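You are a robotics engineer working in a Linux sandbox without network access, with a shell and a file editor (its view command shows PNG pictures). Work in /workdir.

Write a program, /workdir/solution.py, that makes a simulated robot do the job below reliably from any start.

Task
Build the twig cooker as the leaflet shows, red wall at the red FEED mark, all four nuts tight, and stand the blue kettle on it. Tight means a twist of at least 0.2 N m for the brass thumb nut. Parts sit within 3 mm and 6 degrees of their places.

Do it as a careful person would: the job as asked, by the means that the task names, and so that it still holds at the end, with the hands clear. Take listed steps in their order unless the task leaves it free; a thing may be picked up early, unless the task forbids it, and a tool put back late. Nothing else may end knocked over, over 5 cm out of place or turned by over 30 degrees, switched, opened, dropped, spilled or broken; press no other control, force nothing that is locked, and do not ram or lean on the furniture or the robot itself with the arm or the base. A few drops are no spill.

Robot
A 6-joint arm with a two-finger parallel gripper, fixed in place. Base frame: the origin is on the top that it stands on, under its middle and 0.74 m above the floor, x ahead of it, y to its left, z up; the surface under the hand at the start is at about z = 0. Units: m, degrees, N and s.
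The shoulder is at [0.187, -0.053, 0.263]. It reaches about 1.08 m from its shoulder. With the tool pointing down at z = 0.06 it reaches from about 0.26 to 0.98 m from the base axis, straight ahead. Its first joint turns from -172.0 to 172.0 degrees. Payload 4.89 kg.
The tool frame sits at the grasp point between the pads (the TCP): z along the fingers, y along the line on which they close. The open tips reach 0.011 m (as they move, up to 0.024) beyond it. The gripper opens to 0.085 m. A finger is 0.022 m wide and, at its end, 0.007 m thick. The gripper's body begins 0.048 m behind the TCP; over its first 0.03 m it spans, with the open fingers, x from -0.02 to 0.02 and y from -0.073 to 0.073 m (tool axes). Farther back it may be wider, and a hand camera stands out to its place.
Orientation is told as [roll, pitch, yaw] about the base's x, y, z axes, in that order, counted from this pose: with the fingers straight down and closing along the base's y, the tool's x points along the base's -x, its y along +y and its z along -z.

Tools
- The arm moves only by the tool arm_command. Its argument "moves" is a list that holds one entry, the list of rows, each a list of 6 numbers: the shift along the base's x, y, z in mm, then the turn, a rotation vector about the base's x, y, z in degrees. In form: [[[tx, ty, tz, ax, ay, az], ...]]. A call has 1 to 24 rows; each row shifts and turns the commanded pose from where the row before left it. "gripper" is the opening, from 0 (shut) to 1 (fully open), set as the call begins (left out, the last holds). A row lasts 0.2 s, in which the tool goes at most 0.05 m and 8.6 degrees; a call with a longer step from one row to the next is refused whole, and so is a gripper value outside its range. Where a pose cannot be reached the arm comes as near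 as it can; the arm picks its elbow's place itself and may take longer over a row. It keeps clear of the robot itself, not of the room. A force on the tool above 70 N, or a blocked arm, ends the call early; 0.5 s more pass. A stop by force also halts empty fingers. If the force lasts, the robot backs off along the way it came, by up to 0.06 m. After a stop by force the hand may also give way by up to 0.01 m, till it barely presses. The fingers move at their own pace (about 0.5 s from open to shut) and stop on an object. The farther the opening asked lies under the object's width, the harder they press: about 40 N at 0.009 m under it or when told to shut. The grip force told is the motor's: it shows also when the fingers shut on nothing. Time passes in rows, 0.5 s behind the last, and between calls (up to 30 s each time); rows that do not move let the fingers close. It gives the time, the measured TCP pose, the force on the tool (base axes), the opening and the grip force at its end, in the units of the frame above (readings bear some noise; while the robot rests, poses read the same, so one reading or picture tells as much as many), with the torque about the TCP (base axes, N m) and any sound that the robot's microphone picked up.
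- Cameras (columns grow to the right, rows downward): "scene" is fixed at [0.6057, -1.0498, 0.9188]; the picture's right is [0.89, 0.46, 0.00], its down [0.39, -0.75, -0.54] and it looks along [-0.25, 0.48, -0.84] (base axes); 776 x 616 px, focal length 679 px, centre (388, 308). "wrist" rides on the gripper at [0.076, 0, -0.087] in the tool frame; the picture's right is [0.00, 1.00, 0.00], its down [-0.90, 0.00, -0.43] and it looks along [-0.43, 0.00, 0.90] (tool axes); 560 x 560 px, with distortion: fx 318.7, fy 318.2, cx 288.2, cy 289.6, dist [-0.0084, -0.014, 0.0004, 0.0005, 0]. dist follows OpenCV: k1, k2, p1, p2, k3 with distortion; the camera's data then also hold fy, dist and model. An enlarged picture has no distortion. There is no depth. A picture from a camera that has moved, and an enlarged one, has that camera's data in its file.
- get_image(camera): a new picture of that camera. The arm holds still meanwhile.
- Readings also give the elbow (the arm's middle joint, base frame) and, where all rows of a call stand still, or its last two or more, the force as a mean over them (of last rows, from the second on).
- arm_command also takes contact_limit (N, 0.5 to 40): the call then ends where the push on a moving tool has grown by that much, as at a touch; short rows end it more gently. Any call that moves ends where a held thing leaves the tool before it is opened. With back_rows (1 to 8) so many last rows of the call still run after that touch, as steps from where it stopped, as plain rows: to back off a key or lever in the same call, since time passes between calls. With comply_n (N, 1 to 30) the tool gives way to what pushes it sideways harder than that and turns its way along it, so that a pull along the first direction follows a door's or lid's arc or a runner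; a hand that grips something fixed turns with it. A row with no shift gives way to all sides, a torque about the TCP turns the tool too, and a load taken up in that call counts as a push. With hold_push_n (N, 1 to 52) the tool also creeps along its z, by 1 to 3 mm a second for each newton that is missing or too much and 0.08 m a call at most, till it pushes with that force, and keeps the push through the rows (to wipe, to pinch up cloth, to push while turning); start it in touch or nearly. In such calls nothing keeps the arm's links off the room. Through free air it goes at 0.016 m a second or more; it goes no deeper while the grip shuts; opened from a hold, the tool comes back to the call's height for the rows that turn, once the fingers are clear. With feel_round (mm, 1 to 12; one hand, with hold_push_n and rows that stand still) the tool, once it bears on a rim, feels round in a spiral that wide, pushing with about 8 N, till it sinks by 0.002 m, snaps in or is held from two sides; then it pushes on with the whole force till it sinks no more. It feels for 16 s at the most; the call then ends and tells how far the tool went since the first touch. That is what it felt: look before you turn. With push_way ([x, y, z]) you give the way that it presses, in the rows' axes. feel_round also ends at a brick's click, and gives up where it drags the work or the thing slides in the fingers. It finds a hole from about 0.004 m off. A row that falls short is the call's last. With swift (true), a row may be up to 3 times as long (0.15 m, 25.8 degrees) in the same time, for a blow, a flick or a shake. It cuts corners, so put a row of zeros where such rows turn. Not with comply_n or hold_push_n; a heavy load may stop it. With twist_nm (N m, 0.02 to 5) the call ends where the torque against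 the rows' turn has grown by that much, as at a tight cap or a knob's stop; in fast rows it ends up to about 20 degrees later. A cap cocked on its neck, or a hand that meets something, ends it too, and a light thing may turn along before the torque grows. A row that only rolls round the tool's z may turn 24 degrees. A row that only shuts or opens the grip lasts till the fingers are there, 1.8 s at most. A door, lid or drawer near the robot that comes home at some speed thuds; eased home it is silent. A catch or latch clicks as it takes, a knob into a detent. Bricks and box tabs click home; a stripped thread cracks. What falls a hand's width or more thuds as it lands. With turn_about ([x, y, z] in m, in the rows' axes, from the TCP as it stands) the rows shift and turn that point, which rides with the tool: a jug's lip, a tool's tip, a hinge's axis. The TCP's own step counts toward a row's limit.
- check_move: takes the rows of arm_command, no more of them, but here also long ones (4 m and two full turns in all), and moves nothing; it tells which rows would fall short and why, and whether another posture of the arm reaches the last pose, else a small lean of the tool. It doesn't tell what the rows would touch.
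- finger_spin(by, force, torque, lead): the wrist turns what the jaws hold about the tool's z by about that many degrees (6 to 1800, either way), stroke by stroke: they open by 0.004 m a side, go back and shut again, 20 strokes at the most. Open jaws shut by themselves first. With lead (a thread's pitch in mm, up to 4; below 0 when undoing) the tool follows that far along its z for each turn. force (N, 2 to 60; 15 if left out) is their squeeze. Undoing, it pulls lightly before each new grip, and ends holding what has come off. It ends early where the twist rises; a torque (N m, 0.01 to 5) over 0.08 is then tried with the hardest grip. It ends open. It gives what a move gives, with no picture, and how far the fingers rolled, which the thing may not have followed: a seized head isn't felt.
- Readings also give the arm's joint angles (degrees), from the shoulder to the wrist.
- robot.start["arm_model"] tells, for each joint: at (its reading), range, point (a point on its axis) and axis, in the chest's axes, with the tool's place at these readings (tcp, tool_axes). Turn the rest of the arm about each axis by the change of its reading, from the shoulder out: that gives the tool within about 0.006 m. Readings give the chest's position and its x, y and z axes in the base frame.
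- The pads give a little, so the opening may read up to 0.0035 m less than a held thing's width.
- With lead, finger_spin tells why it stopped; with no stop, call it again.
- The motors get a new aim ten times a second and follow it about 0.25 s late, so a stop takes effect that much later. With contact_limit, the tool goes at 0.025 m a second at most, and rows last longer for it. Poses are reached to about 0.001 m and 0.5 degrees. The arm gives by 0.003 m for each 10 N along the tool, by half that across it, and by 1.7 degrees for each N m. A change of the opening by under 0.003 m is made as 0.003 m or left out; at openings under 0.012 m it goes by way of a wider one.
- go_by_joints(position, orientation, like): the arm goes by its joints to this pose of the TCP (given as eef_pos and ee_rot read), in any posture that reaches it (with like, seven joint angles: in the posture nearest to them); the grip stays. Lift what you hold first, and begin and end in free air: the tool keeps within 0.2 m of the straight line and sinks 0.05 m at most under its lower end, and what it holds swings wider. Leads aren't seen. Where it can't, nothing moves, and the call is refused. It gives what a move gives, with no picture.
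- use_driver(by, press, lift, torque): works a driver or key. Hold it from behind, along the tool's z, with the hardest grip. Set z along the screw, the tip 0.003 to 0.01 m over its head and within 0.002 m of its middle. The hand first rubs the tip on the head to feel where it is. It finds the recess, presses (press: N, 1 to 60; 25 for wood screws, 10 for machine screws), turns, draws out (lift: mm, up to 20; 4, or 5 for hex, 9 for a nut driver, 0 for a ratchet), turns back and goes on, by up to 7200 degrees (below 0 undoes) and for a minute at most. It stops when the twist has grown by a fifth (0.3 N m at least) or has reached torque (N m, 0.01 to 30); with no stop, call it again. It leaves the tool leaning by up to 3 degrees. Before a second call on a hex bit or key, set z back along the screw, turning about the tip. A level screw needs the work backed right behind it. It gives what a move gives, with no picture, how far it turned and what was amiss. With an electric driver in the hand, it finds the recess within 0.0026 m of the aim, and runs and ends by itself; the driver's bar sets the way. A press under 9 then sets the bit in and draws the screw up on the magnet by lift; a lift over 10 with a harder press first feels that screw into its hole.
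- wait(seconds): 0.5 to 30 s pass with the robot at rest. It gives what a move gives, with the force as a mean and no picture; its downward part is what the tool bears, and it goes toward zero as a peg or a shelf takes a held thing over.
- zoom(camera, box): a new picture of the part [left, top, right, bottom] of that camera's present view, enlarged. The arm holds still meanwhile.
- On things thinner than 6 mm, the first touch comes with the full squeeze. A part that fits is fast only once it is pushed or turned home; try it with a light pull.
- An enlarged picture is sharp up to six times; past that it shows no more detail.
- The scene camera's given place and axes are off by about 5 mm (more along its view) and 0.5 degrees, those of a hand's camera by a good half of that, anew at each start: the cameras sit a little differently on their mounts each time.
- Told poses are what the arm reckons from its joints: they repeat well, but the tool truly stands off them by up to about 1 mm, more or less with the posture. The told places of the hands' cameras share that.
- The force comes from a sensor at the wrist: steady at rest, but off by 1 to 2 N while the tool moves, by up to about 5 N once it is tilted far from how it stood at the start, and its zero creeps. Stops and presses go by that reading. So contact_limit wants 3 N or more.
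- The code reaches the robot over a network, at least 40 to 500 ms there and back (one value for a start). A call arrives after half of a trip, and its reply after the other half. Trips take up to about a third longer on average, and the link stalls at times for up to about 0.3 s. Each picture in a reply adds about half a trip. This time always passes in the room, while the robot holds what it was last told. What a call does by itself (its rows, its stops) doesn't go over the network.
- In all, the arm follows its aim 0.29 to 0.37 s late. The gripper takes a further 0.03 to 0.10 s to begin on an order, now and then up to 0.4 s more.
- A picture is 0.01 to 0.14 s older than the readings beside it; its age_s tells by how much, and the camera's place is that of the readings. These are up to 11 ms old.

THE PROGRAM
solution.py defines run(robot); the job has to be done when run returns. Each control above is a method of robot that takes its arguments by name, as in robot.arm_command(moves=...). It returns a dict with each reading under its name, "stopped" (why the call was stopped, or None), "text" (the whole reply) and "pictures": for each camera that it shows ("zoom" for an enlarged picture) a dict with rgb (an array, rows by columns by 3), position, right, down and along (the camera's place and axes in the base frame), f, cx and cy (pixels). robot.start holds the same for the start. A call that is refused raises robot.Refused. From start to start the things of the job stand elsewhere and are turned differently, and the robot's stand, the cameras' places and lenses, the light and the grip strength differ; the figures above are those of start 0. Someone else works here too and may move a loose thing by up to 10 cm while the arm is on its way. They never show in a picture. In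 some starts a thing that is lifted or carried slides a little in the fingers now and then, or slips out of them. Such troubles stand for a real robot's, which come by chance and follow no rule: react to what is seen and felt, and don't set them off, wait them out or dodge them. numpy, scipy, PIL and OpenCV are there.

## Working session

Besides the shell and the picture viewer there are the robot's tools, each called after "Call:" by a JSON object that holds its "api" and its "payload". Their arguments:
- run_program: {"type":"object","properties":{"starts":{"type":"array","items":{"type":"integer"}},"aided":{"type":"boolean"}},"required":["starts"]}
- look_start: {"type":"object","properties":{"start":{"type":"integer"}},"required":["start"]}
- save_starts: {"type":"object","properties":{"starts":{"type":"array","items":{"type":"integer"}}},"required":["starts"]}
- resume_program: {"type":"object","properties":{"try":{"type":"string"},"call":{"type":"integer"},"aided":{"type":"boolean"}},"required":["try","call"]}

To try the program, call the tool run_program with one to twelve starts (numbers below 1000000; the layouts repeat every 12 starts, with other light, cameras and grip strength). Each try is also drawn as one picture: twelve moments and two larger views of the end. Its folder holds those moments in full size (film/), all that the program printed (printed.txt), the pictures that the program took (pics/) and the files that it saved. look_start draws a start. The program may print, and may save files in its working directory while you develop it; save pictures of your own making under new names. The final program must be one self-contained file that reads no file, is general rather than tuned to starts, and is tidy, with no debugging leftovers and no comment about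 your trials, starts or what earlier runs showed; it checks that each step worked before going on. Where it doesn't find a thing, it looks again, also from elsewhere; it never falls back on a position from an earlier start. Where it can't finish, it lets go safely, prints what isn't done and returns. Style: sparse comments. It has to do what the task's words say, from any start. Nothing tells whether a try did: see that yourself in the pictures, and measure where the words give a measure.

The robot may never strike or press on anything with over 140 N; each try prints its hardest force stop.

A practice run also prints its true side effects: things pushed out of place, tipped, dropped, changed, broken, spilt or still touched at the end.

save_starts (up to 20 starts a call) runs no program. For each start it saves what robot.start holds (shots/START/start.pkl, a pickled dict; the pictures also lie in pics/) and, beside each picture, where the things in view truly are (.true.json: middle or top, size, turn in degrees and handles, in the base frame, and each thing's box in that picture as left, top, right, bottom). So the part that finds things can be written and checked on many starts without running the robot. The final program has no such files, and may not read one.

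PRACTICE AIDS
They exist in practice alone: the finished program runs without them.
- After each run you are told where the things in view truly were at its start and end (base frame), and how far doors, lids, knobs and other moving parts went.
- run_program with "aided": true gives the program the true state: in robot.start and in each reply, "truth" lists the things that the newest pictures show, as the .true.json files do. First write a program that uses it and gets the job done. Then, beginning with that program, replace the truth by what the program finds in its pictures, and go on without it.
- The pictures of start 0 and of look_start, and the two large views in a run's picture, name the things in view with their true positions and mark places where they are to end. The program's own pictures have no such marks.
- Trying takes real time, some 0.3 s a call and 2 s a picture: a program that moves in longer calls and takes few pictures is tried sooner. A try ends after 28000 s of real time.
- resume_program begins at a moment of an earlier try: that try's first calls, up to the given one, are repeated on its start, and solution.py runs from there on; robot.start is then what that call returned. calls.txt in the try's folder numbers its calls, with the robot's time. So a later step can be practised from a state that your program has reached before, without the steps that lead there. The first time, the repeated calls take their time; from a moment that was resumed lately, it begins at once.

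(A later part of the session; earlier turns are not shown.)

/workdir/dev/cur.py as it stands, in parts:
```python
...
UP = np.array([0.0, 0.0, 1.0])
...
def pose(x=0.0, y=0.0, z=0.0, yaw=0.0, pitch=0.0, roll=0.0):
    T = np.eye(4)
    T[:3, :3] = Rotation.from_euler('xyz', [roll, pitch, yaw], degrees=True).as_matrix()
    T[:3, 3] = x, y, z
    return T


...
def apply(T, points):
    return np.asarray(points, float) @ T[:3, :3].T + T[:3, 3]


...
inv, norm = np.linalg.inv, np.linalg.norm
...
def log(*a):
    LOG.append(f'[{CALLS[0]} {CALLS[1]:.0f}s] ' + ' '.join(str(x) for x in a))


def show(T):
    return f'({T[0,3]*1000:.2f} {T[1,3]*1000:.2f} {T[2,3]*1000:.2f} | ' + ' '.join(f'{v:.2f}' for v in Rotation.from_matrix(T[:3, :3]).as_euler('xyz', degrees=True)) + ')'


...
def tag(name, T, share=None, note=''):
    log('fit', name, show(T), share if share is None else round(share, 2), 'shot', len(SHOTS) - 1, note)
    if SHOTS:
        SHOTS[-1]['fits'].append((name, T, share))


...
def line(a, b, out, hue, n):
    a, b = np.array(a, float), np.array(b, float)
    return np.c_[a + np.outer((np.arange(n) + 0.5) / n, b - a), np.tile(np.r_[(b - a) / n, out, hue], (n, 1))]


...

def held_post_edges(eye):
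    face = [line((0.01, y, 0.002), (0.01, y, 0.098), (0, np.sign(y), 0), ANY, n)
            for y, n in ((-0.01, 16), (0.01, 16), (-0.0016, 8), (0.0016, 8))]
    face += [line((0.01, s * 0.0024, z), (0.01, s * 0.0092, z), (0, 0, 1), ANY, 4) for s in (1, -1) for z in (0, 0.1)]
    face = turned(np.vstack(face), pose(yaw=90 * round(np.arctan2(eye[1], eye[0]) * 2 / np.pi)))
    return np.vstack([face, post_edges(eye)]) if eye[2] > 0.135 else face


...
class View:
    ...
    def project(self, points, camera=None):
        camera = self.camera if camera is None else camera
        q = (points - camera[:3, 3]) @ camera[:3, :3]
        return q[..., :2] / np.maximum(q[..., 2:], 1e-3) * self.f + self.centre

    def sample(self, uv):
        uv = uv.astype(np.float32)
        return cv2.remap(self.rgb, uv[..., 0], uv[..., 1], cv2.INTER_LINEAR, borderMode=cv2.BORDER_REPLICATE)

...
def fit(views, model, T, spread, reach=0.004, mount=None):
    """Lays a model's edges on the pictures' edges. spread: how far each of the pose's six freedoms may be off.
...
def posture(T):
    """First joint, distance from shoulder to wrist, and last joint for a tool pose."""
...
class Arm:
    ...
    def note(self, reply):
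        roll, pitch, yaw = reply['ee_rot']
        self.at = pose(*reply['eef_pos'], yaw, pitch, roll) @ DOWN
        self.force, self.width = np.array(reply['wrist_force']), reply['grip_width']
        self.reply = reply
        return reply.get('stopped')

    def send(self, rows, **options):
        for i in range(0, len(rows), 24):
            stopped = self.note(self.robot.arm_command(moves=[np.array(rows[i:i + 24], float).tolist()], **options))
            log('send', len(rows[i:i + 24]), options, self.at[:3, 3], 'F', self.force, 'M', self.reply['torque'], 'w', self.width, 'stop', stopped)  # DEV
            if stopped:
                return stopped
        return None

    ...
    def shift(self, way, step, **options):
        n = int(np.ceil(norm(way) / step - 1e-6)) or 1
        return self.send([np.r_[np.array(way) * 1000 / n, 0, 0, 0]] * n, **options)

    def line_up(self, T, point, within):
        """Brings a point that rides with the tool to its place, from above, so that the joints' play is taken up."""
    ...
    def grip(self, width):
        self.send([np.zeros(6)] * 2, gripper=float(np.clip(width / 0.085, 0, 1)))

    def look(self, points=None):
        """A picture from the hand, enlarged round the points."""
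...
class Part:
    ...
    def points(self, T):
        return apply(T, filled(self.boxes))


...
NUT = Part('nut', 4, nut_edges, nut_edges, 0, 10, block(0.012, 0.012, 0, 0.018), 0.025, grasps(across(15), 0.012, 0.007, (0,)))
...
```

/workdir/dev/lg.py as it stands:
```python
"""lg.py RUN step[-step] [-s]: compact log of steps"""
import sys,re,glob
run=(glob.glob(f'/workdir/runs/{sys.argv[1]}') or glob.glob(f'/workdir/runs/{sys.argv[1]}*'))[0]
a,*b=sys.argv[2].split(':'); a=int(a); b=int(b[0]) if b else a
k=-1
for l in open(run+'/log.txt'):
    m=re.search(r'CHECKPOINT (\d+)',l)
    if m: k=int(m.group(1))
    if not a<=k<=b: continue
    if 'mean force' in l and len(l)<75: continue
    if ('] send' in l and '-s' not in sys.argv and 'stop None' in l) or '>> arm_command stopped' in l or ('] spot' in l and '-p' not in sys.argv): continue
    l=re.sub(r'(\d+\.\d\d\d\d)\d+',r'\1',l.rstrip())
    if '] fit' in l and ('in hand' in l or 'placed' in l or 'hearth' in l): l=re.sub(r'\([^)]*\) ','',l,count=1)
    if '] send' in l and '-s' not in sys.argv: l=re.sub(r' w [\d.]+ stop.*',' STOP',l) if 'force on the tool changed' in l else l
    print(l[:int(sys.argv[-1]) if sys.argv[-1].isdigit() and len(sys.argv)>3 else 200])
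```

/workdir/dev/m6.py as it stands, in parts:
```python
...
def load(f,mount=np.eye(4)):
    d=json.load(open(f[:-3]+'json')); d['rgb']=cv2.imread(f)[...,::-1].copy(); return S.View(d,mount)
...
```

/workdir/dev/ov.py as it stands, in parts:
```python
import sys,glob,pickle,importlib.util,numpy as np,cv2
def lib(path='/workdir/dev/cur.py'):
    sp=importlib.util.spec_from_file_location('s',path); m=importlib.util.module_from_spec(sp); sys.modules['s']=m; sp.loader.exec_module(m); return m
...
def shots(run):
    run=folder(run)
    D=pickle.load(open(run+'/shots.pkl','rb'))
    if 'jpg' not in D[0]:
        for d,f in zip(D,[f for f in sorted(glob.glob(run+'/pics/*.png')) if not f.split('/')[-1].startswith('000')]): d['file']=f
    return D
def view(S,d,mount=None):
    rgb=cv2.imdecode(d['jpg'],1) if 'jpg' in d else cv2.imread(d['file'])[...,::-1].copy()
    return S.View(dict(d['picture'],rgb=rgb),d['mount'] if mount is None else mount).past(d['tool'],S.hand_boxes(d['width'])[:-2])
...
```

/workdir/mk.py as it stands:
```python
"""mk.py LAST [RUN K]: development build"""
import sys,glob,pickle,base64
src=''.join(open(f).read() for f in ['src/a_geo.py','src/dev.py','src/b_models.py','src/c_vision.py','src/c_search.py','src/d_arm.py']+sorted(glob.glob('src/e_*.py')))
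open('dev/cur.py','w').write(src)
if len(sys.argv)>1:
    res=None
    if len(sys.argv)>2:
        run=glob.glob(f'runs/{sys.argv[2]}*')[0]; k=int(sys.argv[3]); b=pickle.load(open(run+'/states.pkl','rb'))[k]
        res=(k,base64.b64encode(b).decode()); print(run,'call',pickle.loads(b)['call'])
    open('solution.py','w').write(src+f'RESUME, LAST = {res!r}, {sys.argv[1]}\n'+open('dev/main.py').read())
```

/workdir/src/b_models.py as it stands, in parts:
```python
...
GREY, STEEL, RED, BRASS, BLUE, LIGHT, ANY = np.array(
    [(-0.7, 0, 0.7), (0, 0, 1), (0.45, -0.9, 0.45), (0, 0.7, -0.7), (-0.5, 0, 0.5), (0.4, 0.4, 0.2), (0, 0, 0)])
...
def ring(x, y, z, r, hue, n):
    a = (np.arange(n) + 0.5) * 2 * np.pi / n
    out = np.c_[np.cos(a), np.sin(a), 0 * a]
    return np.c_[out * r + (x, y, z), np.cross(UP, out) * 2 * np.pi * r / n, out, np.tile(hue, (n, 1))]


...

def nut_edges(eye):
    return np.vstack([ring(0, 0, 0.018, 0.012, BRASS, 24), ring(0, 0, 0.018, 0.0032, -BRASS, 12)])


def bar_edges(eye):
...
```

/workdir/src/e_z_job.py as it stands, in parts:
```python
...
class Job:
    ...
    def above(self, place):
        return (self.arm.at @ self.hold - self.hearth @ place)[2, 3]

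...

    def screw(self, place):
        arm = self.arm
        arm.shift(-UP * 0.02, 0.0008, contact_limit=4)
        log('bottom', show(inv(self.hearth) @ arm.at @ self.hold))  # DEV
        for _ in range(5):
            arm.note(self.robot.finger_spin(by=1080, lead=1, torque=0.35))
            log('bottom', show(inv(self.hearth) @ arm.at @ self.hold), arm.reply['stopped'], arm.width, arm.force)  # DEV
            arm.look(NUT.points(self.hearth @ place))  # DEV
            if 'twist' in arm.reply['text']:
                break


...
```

View /workdir/v/a.png

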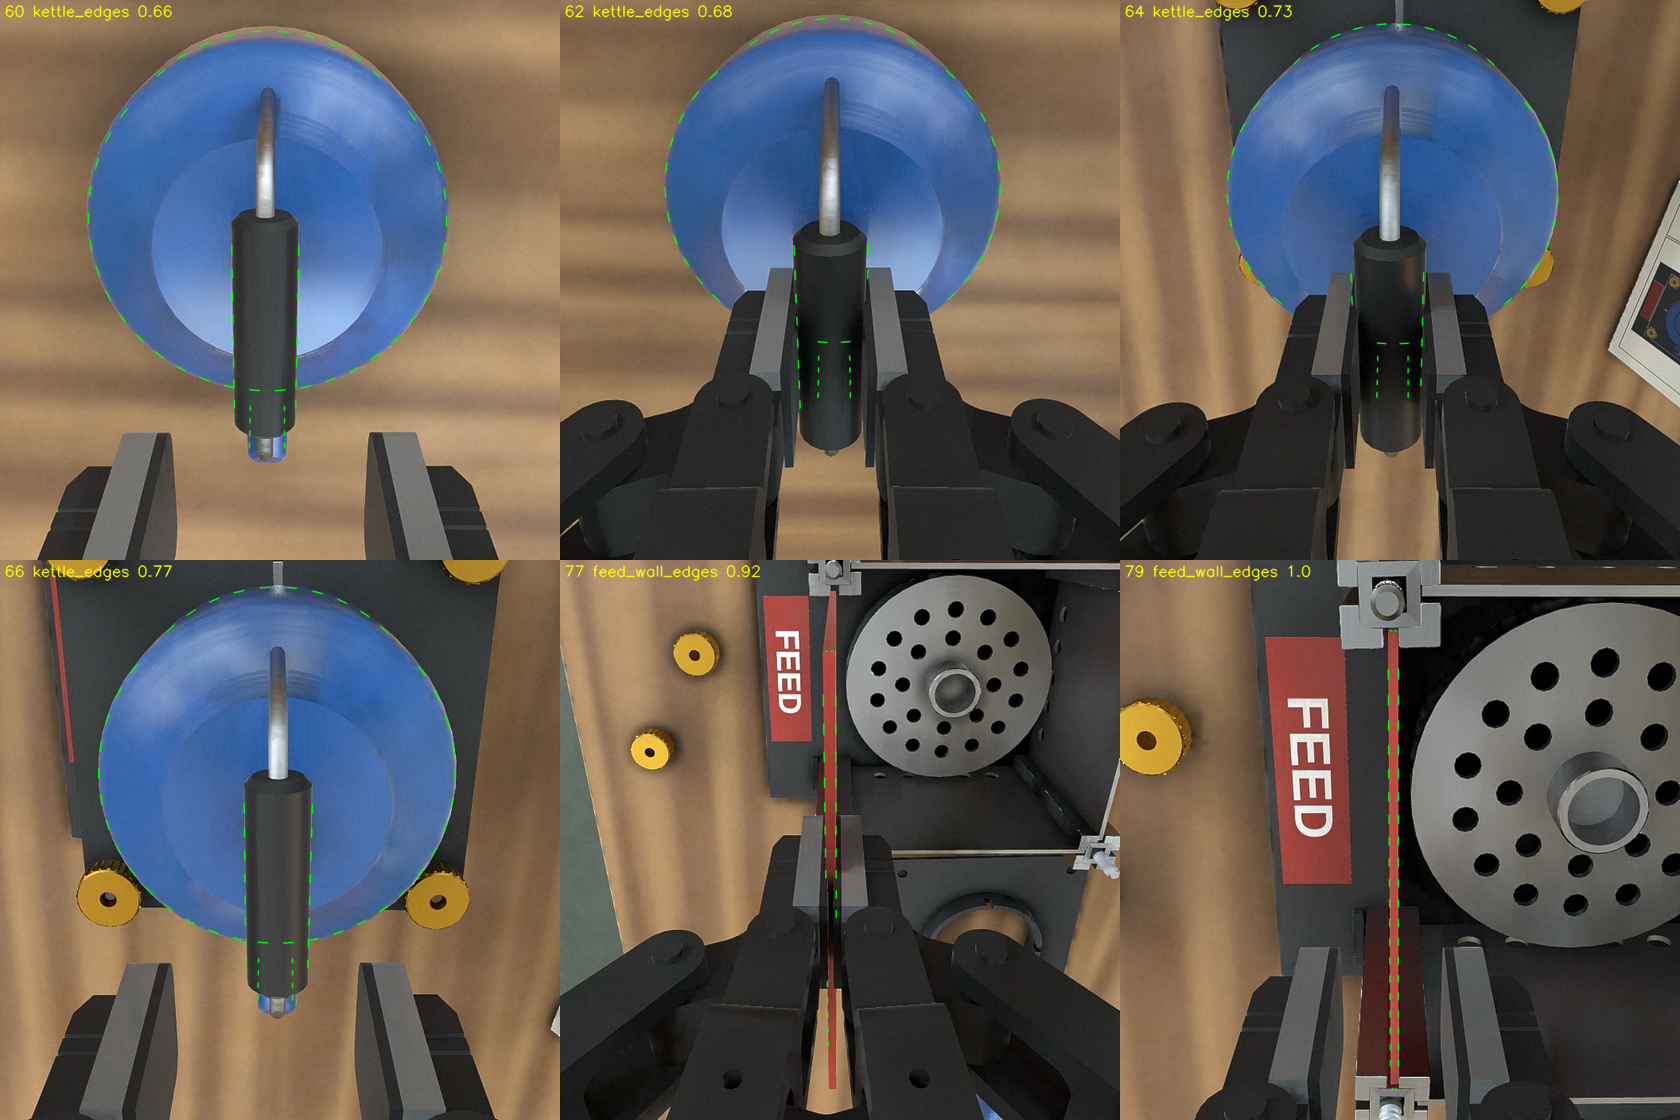

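```bash
cd /workdir && cp -r src src_v1 && python - <<'E'
import re
s=open('src/b_models.py').read()
s=s.replace('''def nut_edges(eye):
    return np.vstack([ring(0, 0, 0.018, 0.012, BRASS, 24), ring(0, 0, 0.018, 0.0032, -BRASS, 12)])
''','''def nut_edges(eye):
    rim = ring(0, 0, 0.018, 0.01196, BRASS, 24)
    return np.vstack([rim[(rim[:, 6:9] @ eye < 0.06 * eye[2])], ring(0, 0, 0.018, 0.00333, -BRASS, 12)])
''')
open('src/b_models.py','w').write(s)
s=open('src/e_z_job.py').read()
a=s.index('    def screw(self, place):'); b=s.index('STEPS = ')
s=s[:a]+'''    def roll(self, angle, sink=0.0, pace=23.5, **options):
        arm = self.arm
        n = int(abs(angle) / pace) + 1
        return arm.send([np.zeros(6)] + [np.r_[0, 0, -sink * 1000 / n, arm.at[:3, 2] * angle / n]] * n, **options)

    def screw(self, place):
        arm = self.arm
        mode = len([1 for p, _ in self.built if p is NUT])
        arm.shift(-UP * 0.02, 0.0008, contact_limit=4)
        log('bottom', show(inv(self.hearth) @ arm.at @ self.hold))  # DEV
        if self.above(place) > 0.009:
            arm.send([np.zeros(6)] * 3, hold_push_n=6, feel_round=3, push_way=[0, 0, -1])
            log('bottom', show(inv(self.hearth) @ arm.at @ self.hold))  # DEV
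        for k in range(12):
            self.roll(-165 - posture(arm.at)[2], gripper=0.036 / 0.085)
            N = self.hearth @ place @ pose(z=self.above(place))
            N, share = fit([arm.look(NUT.points(N))], nut_edges, N, (0.002, 0.002, 0.002, 0.01, 0.01, 0.01))
            tag('nut_edges', N, share, 'placed ' + show(inv(self.hearth) @ N) + ' tool ' + show(inv(arm.at) @ N))  # DEV
            if k == 0:
                T = arm.at.copy()
                T[:2, 3] = N[:2, 3]
                arm.line_up(T, np.zeros(3), 0.0002)
            if mode % 2 == 0:
                stopped = self.roll(330, 330 / 360 * 0.001, gripper=0, twist_nm=0.25)
            else:
                arm.grip(0)
                stopped = self.roll(330, twist_nm=0.25, hold_push_n=3)
            log('stroke', show(inv(self.hearth) @ arm.at @ self.hold), stopped, arm.force, arm.reply['torque'], arm.reply['gripper_force'], arm.reply['joint angles'] if 'joint angles' in arm.reply else list(arm.reply))  # DEV
            if stopped:
                arm.note(self.robot.wait(seconds=0.5))
                log('wait', arm.force, arm.reply['torque'])
                self.roll(-40 - posture(arm.at)[2], gripper=0.036 / 0.085)
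                arm.grip(0)
                for j in range(8):
                    stopped = self.roll(3 if j < 5 else 15, pace=1.6 if j < 5 else 5, twist_nm=0.6)
                    log('more', posture(arm.at)[2], stopped, arm.force, arm.reply['torque'])
                    if stopped:
                        break
                break


'''+s[b:]
open('src/e_z_job.py','w').write(s)
E
python mk.py 13 009_start15 11
```

```text
runs/009_start15 call 287
```

Call:
{"api": "resume_program", "payload": {"try": "009_start15", "call": 287}}

```text
start 15: the program ran to its end; ended at 760 s after 127 calls; force stops 0; side effects: none; picture: runs/011_start15/film.png
truly, at the start (base frame, m): cooker hearth middle [0.554, 0.098, 0.065], turned 47.0 degrees; grooved post middle [0.33, -0.225, 0.062], turned 49.0 degrees; grooved post middle [0.362, -0.187, 0.062], turned 49.0 degrees; grooved post middle [0.276, -0.179, 0.062], turned 49.0 degrees; grooved post middle [0.309, -0.141, 0.062], turned 49.0 degrees; feed wall middle [0.419, -0.069, 0.06], turned 37.0 degrees; vented wall middle [0.389, -0.029, 0.06], turned 37.0 degrees; vented wall middle [0.359, 0.011, 0.06], turned 37.0 degrees; vented wall middle [0.329, 0.051, 0.06], turned 37.0 degrees; ash pan middle [0.821, 0.166, 0.012], turned 49.0 degrees; fire grate middle [0.872, 0.338, 0.014], turned 20.0 degrees; top plate middle [0.66, 0.303, 0.01], turned 48.0 degrees; pot bar middle [0.48, -0.15, 0.022], turned 37.0 degrees; pot bar middle [0.45, -0.11, 0.022], turned 37.0 degrees; blue billy kettle middle [0.728, 0.491, 0.06], turned 135.0 degrees; brass thumb nut middle [0.606, -0.088, 0.009], turned 35.0 degrees
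truly, at the end (base frame, m): cooker hearth middle [0.554, 0.098, 0.065], turned 47.0 degrees; grooved post middle [0.637, 0.108, 0.062], turned 135.0 degrees; grooved post middle [0.548, 0.014, 0.062], turned 48.0 degrees; grooved post middle [0.454, 0.103, 0.062], turned 136.0 degrees; grooved post middle [0.543, 0.197, 0.062], turned 135.0 degrees; feed wall middle [0.592, 0.061, 0.062], turned 47.0 degrees; vented wall middle [0.59, 0.153, 0.062], turned -43.0 degrees; vented wall middle [0.501, 0.058, 0.062], turned -43.0 degrees; vented wall middle [0.499, 0.15, 0.062], turned 47.0 degrees; ash pan middle [0.546, 0.105, 0.024], turned 19.0 degrees; fire grate middle [0.546, 0.105, 0.044], turned 46.0 degrees; top plate middle [0.545, 0.106, 0.121], turned 46.0 degrees; pot bar middle [0.48, -0.15, 0.022], turned 37.0 degrees; pot bar middle [0.45, -0.11, 0.022], turned 37.0 degrees; blue billy kettle middle [0.728, 0.491, 0.06], turned 135.0 degrees; brass thumb nut middle [0.454, 0.103, 0.124], turned 59.0 degrees
```

```bash
cd /workdir; python dev/lg.py 011 11:12 230 | grep -v "fit hearth" | cut -c1-230 | sed -e 's/fit nut_edges//' -e "s/\['stopped'.*//" 
```

```text
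[287 0s] CHECKPOINT 11
[287 0s] plan nut 2.97 (0.00 0.00 29.00 | 180.00 0.00 105.00) (-65.00 65.00 114.50 | 0.00 0.00 30.00) (-23.2464, 0.4359, 10.2352) (-4.6411, 0.3100, -6.1598) 0.0249 0.0066
[289 504s]  (605.21 -88.44 0.35 | -0.00 0.00 41.52) 1.0 shot 0
[292 509s]  (605.47 -88.75 0.08 | 0.00 0.00 41.52) 1.0 shot 1
[293 511s] hold vs nominal (-0.11 -0.22 0.52 | 0.10 0.20 0.28)
[295 513s]  1.0 shot 2 in hand (-0.32 -0.85 0.16 | 0.58 0.13 0.00)
[300 520s]  1.0 shot 4 in hand (-0.10 -0.29 0.42 | 0.44 -0.01 -0.00)
[301 522s] lined up 1 [-0.2491  0.0086 -0.059 ] [ 0.106  -0.2722  0.1184]
[302 522s]  1.0 shot 5 in hand (0.18 -0.41 0.68 | 0.44 0.07 0.00)
[303 527s] send 24 {'contact_limit': 4} [0.4542 0.103  0.1508] F [-0.5  0.2  1.3] M [0.06, -0.03, 0.0] STOP
[303 527s] bottom (-64.47 65.23 120.76 | 0.36 0.10 29.88)
[305 530s]  1.0 shot 6 placed (-65.05 65.57 119.81 | -0.00 0.00 30.00) tool (-0.95 -0.14 29.55 | 179.63 -0.05 -96.02)
[313 543s] lined up 7 [ 0.1569  0.3126 -0.3   ] [ 0. -0. -0.]
[314 547s] stroke (-63.80 64.73 119.66 | -0.15 0.27 -141.12) None [6.6 1.6 0.9] [-0.02, -0.12, 0.01] 25.8 [-4.7, 3.8, 0.0, 135.1, 138.6, 89.7, 164.9]
[316 552s]  1.0 shot 7 placed (-65.27 65.69 118.90 | -0.00 0.00 30.00) tool (-0.21 0.43 28.26 | 179.32 0.02 -96.12)
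[317 557s] stroke (-64.79 65.52 117.16 | -0.46 0.29 -141.12) None [ 0.6 -2.2 -0.2] [-0.07, -0.07, 0.02] 25.8 [-4.8, 4.0, 0.0, 135.2, 138.7, 89.7, 164.8]
[319 561s]  1.0 shot 8 placed (-65.17 65.86 118.04 | -0.00 0.00 30.00) tool (-0.16 0.40 27.92 | 179.44 -0.17 -96.22)
[320 566s] stroke (-64.66 65.38 116.16 | -0.47 0.29 -141.42) None [ 0.8 -2.9 -0.1] [0.01, -0.08, -0.01] 25.5 [-4.7, 4.2, 0.0, 135.3, 139.0, 89.7, 165.1]
[322 570s]  1.0 shot 9 placed (-64.90 65.58 116.99 | -0.00 0.00 30.00) tool (-0.05 0.64 27.77 | 179.35 -0.28 -96.22)
[323 574s] stroke (-64.80 65.65 114.96 | -0.66 0.23 -141.22) None [ 0.1 -2.4  3.4] [-0.04, -0.08, 0.0] 26.3 [-4.8, 4.4, 0.0, 135.2, 138.9, 89.7, 165.0]
[325 579s]  1.0 shot 10 placed (-65.22 65.72 116.18 | -0.00 0.00 30.00) tool (0.22 0.47 26.68 | 179.25 -0.29 -96.12)
[326 584s] stroke (-64.73 65.54 113.26 | -0.45 0.60 -141.32) None [-0.3  0.1  3.4] [-0.02, 0.01, 0.02] 26.0 [-5.0, 4.5, 0.0, 135.5, 139.6, 89.4, 164.8]
[328 588s]  1.0 shot 11 placed (-64.99 65.78 115.28 | -0.00 0.00 30.00) tool (-0.07 0.44 26.48 | 179.30 -0.69 -96.42)
[329 593s] stroke (-64.68 65.50 111.76 | -0.30 0.43 -141.32) None [-0.2 -2.1  3.2] [-0.04, -0.08, 0.02] 26.0 [-4.8, 4.8, 0.0, 135.6, 140.0, 89.6, 165.0]
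[331 597s]  1.0 shot 12 placed (-65.20 65.86 114.37 | -0.00 0.00 30.00) tool (0.01 0.80 25.49 | 179.40 -0.68 -96.62)
[332 601s] send 16 {'gripper': 0, 'twist_nm': 0.25} [0.4544 0.1031 0.1402] F [1.3 2.9 0.4] M [0.08, 0.06, -0.07] w 0.0241 stop stopped in row 13: the torque grew by the amount asked; the commanded pose is now the measured one
[332 601s] stroke (-63.92 65.43 110.16 | 0.91 0.02 -27.12) stopped in row 13: the torque grew by the amount asked; the commanded pose is now the measured one [1.3 2.9 0.4] [0.08, 0.06, -0.07] 25.9 [-5.0, 5.0, 0.0, 135.7, 140.3, 89
[333 602s] wait [1.3 3.7 0.1] [-0.01, -0.1, 0.04]
[336 607s] more -37.8595 None [0.  0.3 0.4] [-0.19, -0.1, 0.08]
[337 608s] more -34.7514 None [-0.7 -0.7 -0.2] [0.05, -0.16, 0.08]
[338 610s] more -31.6437 None [-0.2 -0.1  0.2] [0.04, -0.02, 0.07]
[339 611s] more -28.5507 None [-0.4  0.6 -0.1] [-0.06, -0.13, 0.16]
[340 613s] more -26.0674 None [-0.2  1.2 -0.2] [-0.24, -0.07, 0.18]
[341 615s] more -10.9958 None [-1.1  0.5  0.9] [-0.23, -0.04, 0.15]
[342 617s] more 4.5353 None [-0.3  0.5  0.4] [-0.16, -0.07, 0.03]
[343 618s] more 19.2801 None [-0.1  0.5  0.4] [-0.08, 0.01, 0.22]
[346 621s]  1.0 shot 13 placed (-64.95 64.52 113.67 | -0.00 0.00 30.00)
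[346 621s] CHECKPOINT 12
[346 621s] plan nut 4.31 (0.00 0.00 29.00 | 180.00 0.00 -90.00) (65.00 65.00 114.50 | 0.00 0.00 -90.00) (-13.8081, 0.4695, -145.3264) (7.2744, 0.4228, -39.2442) 0.0181 0.0066
[348 628s]  (644.89 -5.51 0.50 | -0.00 0.00 41.52) 0.85 shot 14
[351 633s]  (644.68 -5.19 0.29 | -0.00 0.00 41.52) 1.0 shot 15
[352 635s] hold vs nominal (-0.52 -0.03 0.10 | -0.20 -0.30 0.18)
[354 637s]  1.0 shot 16 in hand (-0.74 0.52 0.17 | -0.44 -0.32 0.00)
[359 644s]  1.0 shot 18 in hand (0.02 -0.15 -0.16 | -0.01 -0.10 0.00)
[364 653s] lined up 5 [ 0.1888 -0.1096  0.0994] [ 0.2123 -0.0402  0.1185]
[365 653s]  1.0 shot 19 in hand (0.20 0.05 0.46 | -0.09 -0.13 0.00)
[366 658s] send 24 {'contact_limit': 4} [0.5438 0.197  0.1506] F [0.2 0.  0.9] M [0.0, -0.05, 0.02] STOP
[366 658s] bottom (65.43 64.66 120.60 | -0.18 -0.22 -90.12)
[368 660s]  1.0 shot 20 placed (64.88 65.77 119.83 | 0.00 -0.00 -90.00) tool (-0.33 -0.13 29.97 | -179.72 -0.11 36.28)
[374 671s] lined up 6 [-0.0783 -0.1746  0.1   ] [-0.   0.   0.1]
[376 677s] stroke (64.94 65.46 120.00 | 0.48 0.11 65.78) None [-0.5  0.8  3.6] [-0.01, 0.02, 0.01] 26.1 [7.4, 17.5, 0.0, 117.2, 134.2, 90.3, 165.1]
[378 681s]  1.0 shot 21 placed (64.69 65.53 118.95 | 0.00 -0.00 -90.00) tool (-0.47 -0.19 29.06 | -179.28 -0.19 36.18)
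[380 687s] stroke (64.94 65.08 117.90 | 0.58 0.21 65.98) None [-0.7  1.3  3.4] [-0.07, -0.04, 0.03] 25.9 [7.5, 17.8, 0.0, 117.2, 134.4, 90.4, 165.0]
[382 692s]  1.0 shot 22 placed (64.82 65.85 118.30 | -0.00 -0.00 -90.00) tool (-0.54 -0.28 27.10 | -179.28 -0.19 36.18)
[384 698s] stroke (65.27 65.19 115.30 | 0.48 0.21 66.08) None [3.1 2.3 2.5] [-0.07, 0.0, 0.02] 25.7 [7.5, 18.0, 0.0, 117.4, 135.0, 90.3, 164.9]
[386 703s]  1.0 shot 23 placed (64.64 65.60 117.15 | -0.00 -0.00 -90.00) tool (-0.35 0.01 26.05 | -179.28 -0.19 35.98)
[388 709s] stroke (65.06 65.27 113.20 | 0.48 0.21 65.78) None [3.  1.4 2.6] [0.07, -0.11, 0.01] 25.4 [7.5, 18.3, 0.0, 117.5, 135.3, 90.3, 165.2]
[390 713s]  1.0 shot 24 placed (64.88 66.04 116.21 | -0.00 -0.00 -90.00) tool (-0.33 -0.45 24.59 | -179.22 -0.11 36.18)
[392 719s] stroke (64.67 65.27 110.90 | 0.68 0.31 65.78) None [-0.5  0.8  3.2] [0.04, 0.03, 0.0] 25.6 [7.5, 18.5, 0.0, 117.4, 135.3, 90.4, 165.2]
[394 724s]  1.0 shot 25 placed (64.64 65.97 115.31 | -0.00 0.00 -90.00) tool (-0.43 -0.50 23.19 | -179.16 -0.03 36.48)
[396 730s] stroke (64.92 65.22 109.40 | 0.38 0.11 66.08) None [2.6 1.3 2.5] [0.25, 0.03, 0.04] 25.8 [7.4, 18.7, 0.0, 117.7, 136.0, 90.2, 164.8]
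[398 734s]  1.0 shot 26 placed (64.56 66.03 114.32 | -0.00 0.00 -90.00) tool (-0.26 -0.06 23.19 | -179.22 0.39 36.29)
[400 739s] send 16 {'twist_nm': 0.25, 'hold_push_n': 3} [0.5449 0.1965 0.1394] F [1.4 0.7 0.6] M [0.01, 0.0, -0.04] w 0.0245 stop stopped in row 12: the torque grew by the amount asked; the commanded pose is now the measured one
[400 739s] stroke (65.75 63.79 109.40 | -0.38 -0.28 -171.12) stopped in row 12: the torque grew by the amount asked; the commanded pose is now the measured one [1.4 0.7 0.6] [0.01, 0.0, -0.04] 25.3 [7.2, 18.8, 0.0, 117.5, 135.8, 8
[401 740s] wait [ 1.7 -0.6 -0.1] [0.13, -0.2, 0.0]
[404 746s] more -37.4542 None [-0.7  0.   0.7] [0.06, -0.05, 0.16]
[405 747s] more -34.4444 None [-0.2 -0.4  0.1] [0.09, -0.07, 0.11]
[406 748s] more -31.2136 None [ 0.1 -0.2  0. ] [0.05, 0.0, 0.09]
[407 750s] more -28.1697 None [ 0.1 -0.1 -0.5] [-0.04, -0.08, 0.02]
[408 752s] more -25.1786 None [-1.4  3.6  0. ] [-0.08, -0.1, 0.04]
[409 753s] more -10.6109 None [0.  0.2 0.3] [-0.05, 0.0, 0.26]
[410 755s] more 4.6956 None [-0.2 -0.2  0. ] [0.04, -0.03, 0.18]
[411 757s] more 19.8933 None [0.  0.2 0.1] [-0.02, -0.01, 0.07]
[414 760s]  1.0 shot 27 placed (65.11 64.59 113.61 | 0.00 -0.00 -90.00)
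```

```bash
cd /workdir && python dev/lg.py 009_start15 6:8 150 | grep -E "in hand|bottom|placed" | cut -c1-110 | head -14; python dev/ov.py 009_start15 53 54 56 57 64 71 -n
```

```text
[173 304s] fit wall_edges 1.0 shot 54 in hand (0.03 0.08 -0.24 | 0.15 0.23 -0.07)
[178 310s] fit wall_edges 0.86 shot 56 in hand (1.10 -0.33 0.84 | -0.17 -0.24 0.04)
[181 314s] fit wall_edges 0.93 shot 57 in hand (0.51 0.50 0.53 | 0.21 0.20 -0.03)
[182 316s] bottom (0.31 64.84 115.23 | -0.21 -0.12 0.12)
[183 329s] bottom (0.44 64.87 34.63 | -0.31 -0.22 0.13)
[185 333s] bottom (0.20 64.67 18.13 | -0.21 -0.12 0.12)
[188 335s] fit wall_edges 1.0 shot 58 placed (-0.18 64.97 11.66 | -0.00 0.00 0.17)
[196 346s] fit wall_edges 0.83 shot 61 in hand (0.39 -0.16 -0.98 | -0.04 0.60 0.03)
[201 353s] fit wall_edges 0.79 shot 63 in hand (-0.82 -0.90 0.05 | -0.25 0.14 -0.07)
[207 362s] fit wall_edges 0.79 shot 64 in hand (-0.63 -0.81 0.23 | -0.23 0.04 -0.04)
[208 367s] bottom (-65.01 0.42 103.88 | -0.08 0.18 -90.02)
[210 375s] bottom (-65.13 0.63 10.98 | -0.18 -0.02 -90.02)
[213 378s] fit wall_edges 1.0 shot 65 placed (-66.07 0.13 11.95 | 0.00 0.00 -90.00)
[221 390s] fit wall_edges 0.7 shot 68 in hand (-2.02 0.43 1.46 | 0.12 -0.40 -0.15)
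```

View /workdir/v/a.png

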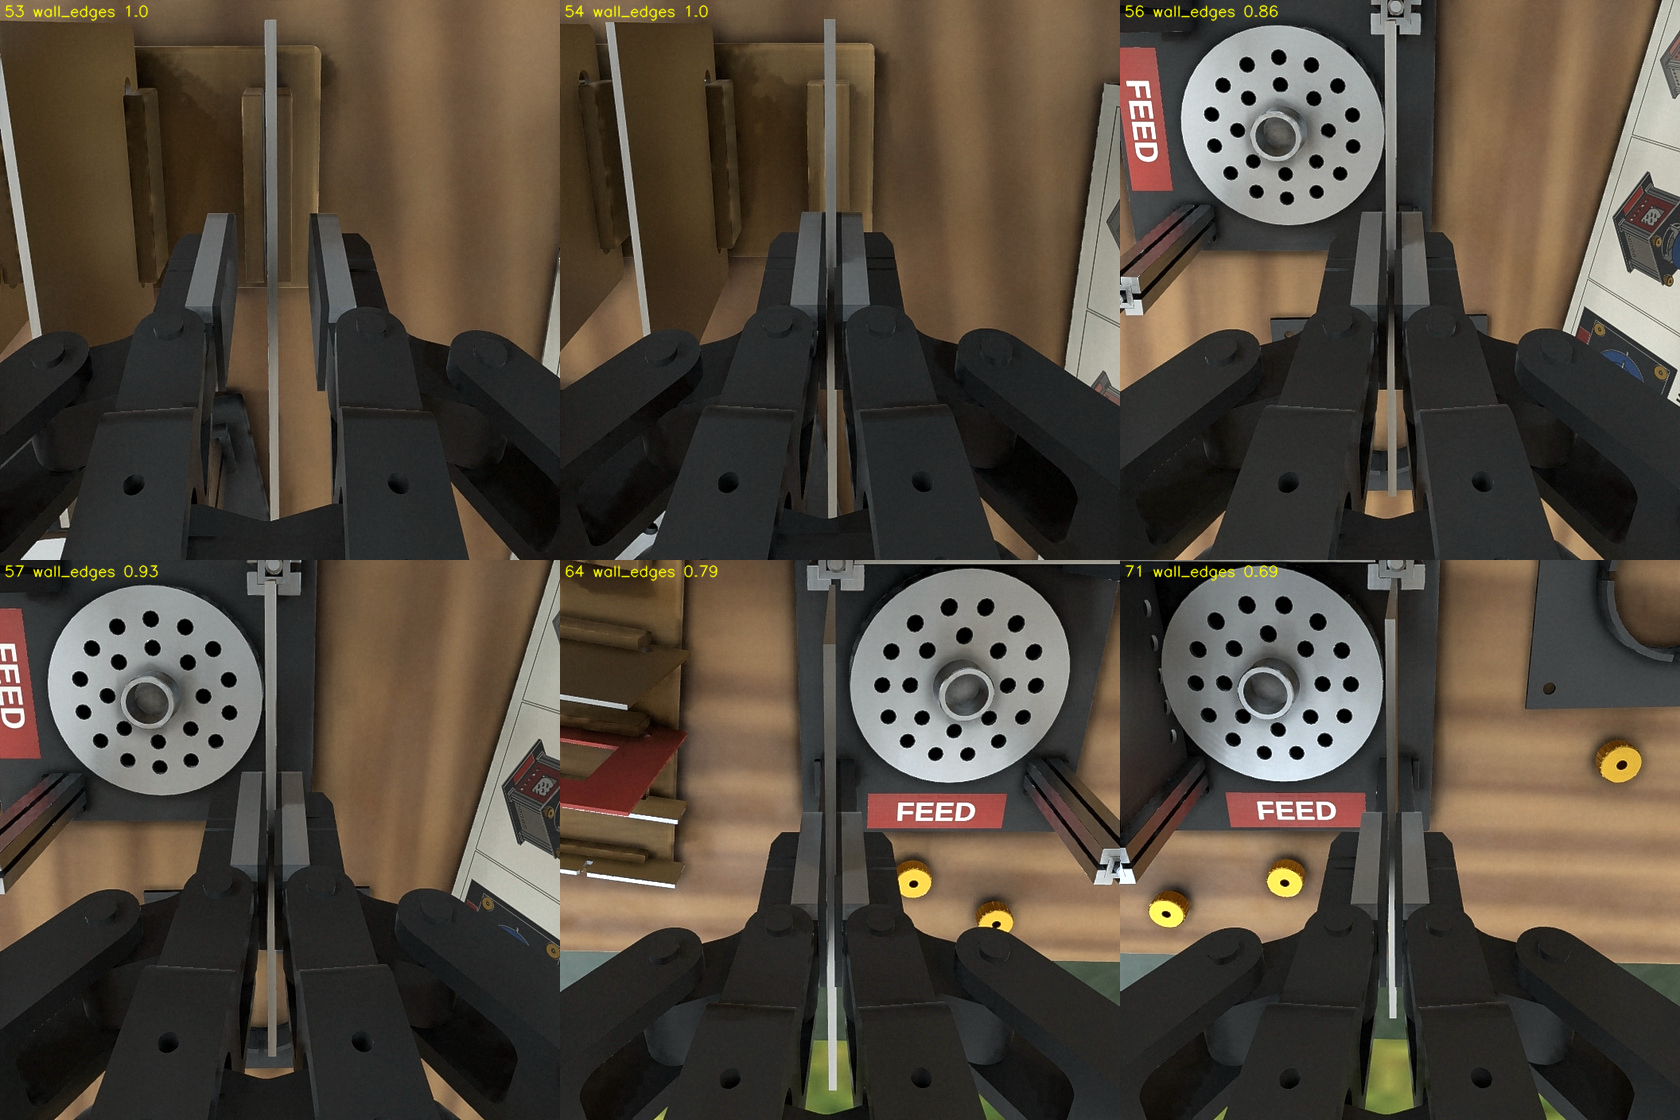

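```bash
cd /workdir && for r in 009_start15 009_start6 009_start12; do echo $r; python dev/lg.py $r 0:10 150 | grep -E "in hand" | grep post | sed -e 's/.*fit //' -e 's/held_post_edges//' | cut -c1-90 | paste - - - | sed 's/shot [0-9]* in hand//g'; python dev/lg.py $r 0:10 150 | awk '/CHECKPOINT/{printf "%s ", last} /bottom/{last=$6}' ; echo; done; python - <<'E'
import json,glob
t=json.load(open(glob.glob('shots/0/pics/*scene*.true.json')[0]))
print(json.dumps(t)[:900])
E
```

```text
009_start15
 0.95  (0.58 -0.12 0.53 | 0.02 -0.02 -0.04)	 0.92  (1.16 -1.31 0.87 | 0.12 0.07 -0.09)	 0.91  (0.52 0.31 -0.38 | -0.08 -0.05 -0.02)
 0.87  (0.45 -0.93 -0.06 | -0.52 0.12 0.08)	 0.91  (1.19 0.04 -0.77 | -0.49 0.12 0.15)	 0.89  (-0.16 -0.11 1.14 | -0.07 0.11 0.09)
 0.95  (0.65 -0.33 -0.06 | -0.33 0.09 0.04)	 0.91  (1.82 -0.74 0.13 | -0.20 0.09 0.01)	 0.9  (0.18 -0.36 0.14 | 0.02 0.05 0.07)
 0.94  (-0.27 -0.74 0.71 | 0.20 0.46 0.15)	 0.96  (0.59 -0.80 0.15 | 0.17 0.08 -0.18)	 0.92  (-0.12 0.05 0.03 | -0.03 -0.02 -0.06)
 10.83 11.57 11.73 11.35 10.60 30.00 18.13 10.98 31.82 11.52 
009_start6
 0.95  (-1.22 0.64 1.10 | 0.23 0.49 0.15)	 0.87  (0.01 0.57 0.24 | 0.17 -0.11 -0.09)	 0.95  (-1.21 0.25 0.95 | 0.03 0.52 0.02)
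 0.97  (-0.92 0.58 0.20 | 0.10 0.53 -0.13)	 0.99  (-1.19 0.83 0.61 | 0.06 0.59 0.04)	 0.99  (-0.01 0.12 -0.25 | -0.03 0.03 0.00)
 0.96  (-1.43 0.16 0.04 | -0.21 0.32 0.03)	 0.95  (-0.91 0.38 -0.30 | -0.26 0.03 0.00)	 0.94  (0.08 0.27 0.40 | -0.09 0.25 -0.13)
 0.97  (-0.96 0.41 1.06 | -0.12 0.55 -0.03)	 0.95  (-0.21 -0.39 0.45 | -0.26 0.04 -0.09)	 0.98  (-0.16 0.19 -0.10 | 0.03 -0.00 -0.02)
 11.68 10.52 11.08 11.32 11.71 29.81 11.54 12.01 12.01 12.29 
009_start12
 0.95  (-0.30 -0.75 0.82 | -0.09 -0.07 -0.13)	 0.99  (-0.34 -0.69 1.51 | 0.05 0.06 -0.19)	 0.99  (-0.22 0.14 -0.24 | -0.17 0.10 -0.10)
 0.95  (-0.39 0.21 0.68 | 0.03 0.43 -0.03)	 0.95  (-1.11 -0.64 0.57 | -0.12 0.57 -0.19)	 0.99  (0.67 0.03 0.16 | 0.04 0.06 -0.02)
 0.95  (-0.38 -0.53 1.02 | 0.09 0.10 -0.09)	 0.87  (0.28 -0.22 0.60 | 0.53 -0.20 0.01)	 0.92  (0.06 -0.17 -0.97 | -0.40 -0.19 -0.07)
 0.93  (0.09 -0.41 0.53 | 0.09 1.30 0.03)	 0.95  (-0.01 -0.77 0.21 | 0.31 -0.07 0.11)	 0.88  (0.41 0.07 -0.06 | -0.25 0.02 0.08)
 10.47 11.25 11.47 11.68 4.70 17.01 12.18 12.14 12.57 12.24 
{"time_s": 0.0, "things": [{"name": "cooker hearth", "centre": [0.278, -0.517, 0.065], "size": [0.176, 0.198, 0.129], "yaw": 85.0, "tilt": 0, "foot_top_z": [0.0, 0.129], "box": [276, 185, 436, 350]}, {"name": "grooved post", "centre": [0.353, -0.955, 0.062], "size": [0.02, 0.02, 0.1], "yaw": 62.0, "tilt": 0, "foot_top_z": [0.012, 0.112], "box": [219, 519, 256, 562]}, {"name": "grooved post", "centre": [0.377, -0.911, 0.062], "size": [0.02, 0.02, 0.1], "yaw": 62.0, "tilt": 0, "foot_top_z": [0.012, 0.112], "box": [257, 496, 290, 539]}, {"name": "grooved post", "centre": [0.292, -0.922, 0.062], "size": [0.02, 0.02, 0.1], "yaw": 62.0, "tilt": 0, "foot_top_z": [0.012, 0.112], "box": [193, 471, 231, 516]}, {"name": "grooved post", "centre": [0.315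, -0.878, 0.062], "size": [0.02, 0.02, 0.1], "yaw": 62.0, "tilt": 0, "foot_top_z": [0.012, 0.112], "box": [230, 450, 264, 495]}, {"name": "feed wall"
```

```bash
cd /workdir && cat > dev/u1.py <<'E'
import sys; sys.path.insert(0,'/workdir/dev')
from ov import *
S=lib(); cols=[]
for run in sys.argv[1:]:
  D=shots(run)
  for k,d in enumerate(D):
    if not any('wall' in m for m,_,_ in d['fits']) or d['width']>0.005: continue
    v=view(S,d); C=S.inv(d['tool'])@v.camera; c=C[:3,3]
    phi=np.radians(np.arange(-2,64,0.08)); ys=np.arange(-4,4,0.2)/1000
    r=np.where(phi>np.radians(12.2),0.083/np.cos(phi),np.minimum(0.018/np.maximum(np.sin(phi),1e-3),0.183))
    P=np.dstack(np.broadcast_arrays((c[0]-r*np.sin(phi))[:,None],ys[None],(c[2]+r*np.cos(phi))[:,None]))
    im=np.clip(v.sample(v.project(S.apply(d['tool'],P)))*1.3,0,255).astype(np.uint8).copy()
    for a in (5.65,12.24,58.2): cv2.line(im,(0,int((a+2)/.08)),(8,int((a+2)/.08)),(0,255,0))
    cv2.putText(im,str(k),(2,12),0,.45,(255,255,0)); cols.append(np.pad(im,((0,0),(0,4),(0,0))))
cv2.imwrite('/workdir/v/a.png',np.hstack(cols)[...,::-1])
E
python dev/u1.py 009_start15 009_start6 009_start12
```

```text
(no output)
```

View /workdir/v/a.png

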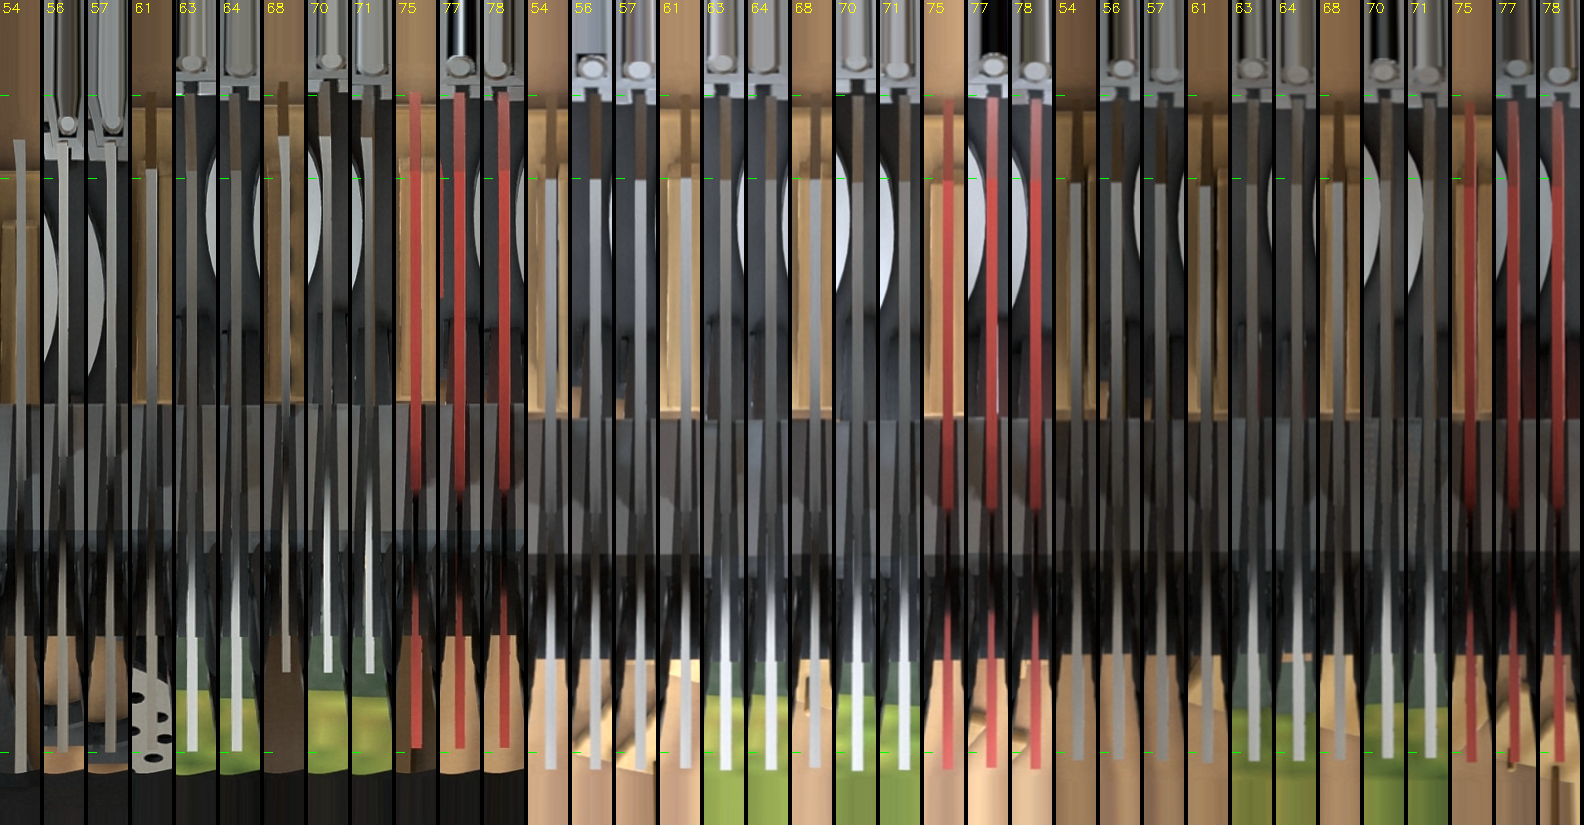

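```bash
cd /workdir && python dev/lg.py 009_start15 8 -s 175 | head -16; python dev/lg.py 009_start15 6 -s 175 | head -24 | cut -c1-175 | grep -E "plan|send|hold"
```

```text
[213 378s] CHECKPOINT 8
[213 378s] plan vented wall 0.56 (0.00 0.00 95.00 | 180.00 0.00 180.00) (65.00 0.00 12.00 | 0.00 0.00 -90.00) (-29.0414, 0.2178, -65.8610) (1.9415, 0.4439, 45.4228) 0.0178 0.0
[214 382s] send 13 {'gripper': 0.2117} [ 0.3881 -0.0282  0.1789] F [ 0.6  0.3 -0.2] M [-0.01, 0.09, -0.01] w 0.0178 stop None
[215 382s] fit wall_edges (389.31 -30.64 10.60 | 0.00 -0.00 36.83) 1.0 shot 66
[216 384s] send 2 {} [ 0.3895 -0.0312  0.1408] F [0.1 0.1 0.3] M [0.03, 0.01, 0.01] w 0.0178 stop None
[217 386s] send 8 {'contact_limit': 6} [ 0.3897 -0.0307  0.1055] F [-0.4  0.5  0.5] M [-0.02, -0.05, 0.01] w 0.0178 stop None
[218 386s] fit wall_edges (389.34 -30.51 10.64 | 0.00 -0.00 36.82) 1.0 shot 67
[219 388s] send 2 {'gripper': 0.0} [ 0.3895 -0.0306  0.1055] F [-0.8 -0.1  0.5] M [0.01, -0.02, 0.01] w 0.0021 stop None
[219 388s] hold vs nominal (0.07 0.17 -0.14 | 0.20 0.20 -0.22)
[220 390s] send 6 {} [ 0.3896 -0.0301  0.135 ] F [-0.2  0.  -2.3] M [0.03, -0.02, -0.01] w 0.0021 stop None
[221 390s] fit wall_edges 0.7 shot 68 in hand (-2.02 0.43 1.46 | 0.12 -0.40 -0.15)
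[222 393s] send 6 {} [ 0.3888 -0.0296  0.2505] F [ 0.2  0.2 -1.9] M [0.01, 0.02, -0.03] w 0.0021 stop None
[223 396s] send 13 {} [0.5911 0.1521 0.2504] F [-0.2 -0.1 -1.7] M [0.03, -0.05, 0.0] w 0.0021 stop None
[224 397s] send 1 {} [0.5903 0.1515 0.2286] F [ 0.  -0.2 -1.8] M [0.05, 0.02, 0.02] w 0.0021 stop None
[225 397s] fit hearth 0.84 shot 69 (0.27 -0.10 0.07 | 0.00 -0.00 0.05)
[226 397s] fit wall_edges 0.81 shot 70 in hand (2.36 -0.32 2.90 | -0.12 -1.89 0.11)
[165 293s] plan vented wall 1.35 (1.74 0.00 94.85 | 180.00 -10.00 180.00) (0.00 65.00 12.00 | 0.00 0.00 0.00) (-11.0380, 0.2050, -47.2715) (5.6910, 0.3971, -40.3943) 0.0179 0.
[166 296s] send 9 {'gripper': 0.2117} [0.329  0.0524 0.1782] F [0.6 0.5 0.3] M [-0.04, 0.08, -0.01] w 0.0185 stop None
[168 298s] send 2 {} [0.3299 0.0525 0.1397] F [0.3 0.4 0.6] M [-0.01, 0.03, 0.0] w 0.0185 stop None
[169 300s] send 7 {'contact_limit': 6} [0.3301 0.0524 0.1055] F [0.1 0.8 0.7] M [-0.07, -0.01, 0.02] w 0.0185 stop None
[171 302s] send 2 {'gripper': 0.0} [0.3305 0.0521 0.1055] F [ 1.9 -0.8  0.7] M [-0.23, -0.12, 0.04] w 0.0021 stop None
[171 302s] hold vs nominal (0.09 0.56 0.21 | -0.17 0.10 -0.20)
[172 304s] send 6 {} [0.3297 0.0524 0.1354] F [-0.3  0.7 -1.7] M [-0.05, -0.04, -0.01] w 0.0021 stop None
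[174 307s] send 6 {} [0.3303 0.052  0.2504] F [ 0.2  0.7 -2.1] M [-0.06, 0.04, -0.01] w 0.0021 stop None
[175 309s] send 8 {} [0.4998 0.1513 0.2493] F [-0.1  0.7 -1.3] M [-0.06, -0.01, 0.0] w 0.0021 stop None
[176 310s] send 1 {} [0.4998 0.1509 0.2286] F [ 0.2  0.  -1.1] M [0.06, 0.0, 0.0] w 0.0021 stop None
[179 313s] send 4 {} [0.4998 0.1506 0.2128] F [ 0.1  0.4 -0.9] M [0.0, -0.02, 0.01] w 0.0021 stop None
[180 314s] send 4 {} [0.4994 0.1507 0.2125] F [ 0.3  0.  -1. ] M [0.04, 0.03, 0.01] w 0.0021 stop None
[182 316s] send 17 {'contact_limit': 4} [0.4997 0.1511 0.2111] F [-0.1  0.8 -1.1] M [-0.05, -0.03, -0.01] w 0.0021 stop stopped in row 6: the force on the tool changed by as m
[183 329s] send 3 {'hold_push_n': 6, 'feel_round': 3, 'push_way': [0, 0, -1]} [0.4995 0.1512 0.1305] F [ 0.2  0.4 -1. ] M [0.02, -0.04, 0.0] w 0.0021 stop None
```

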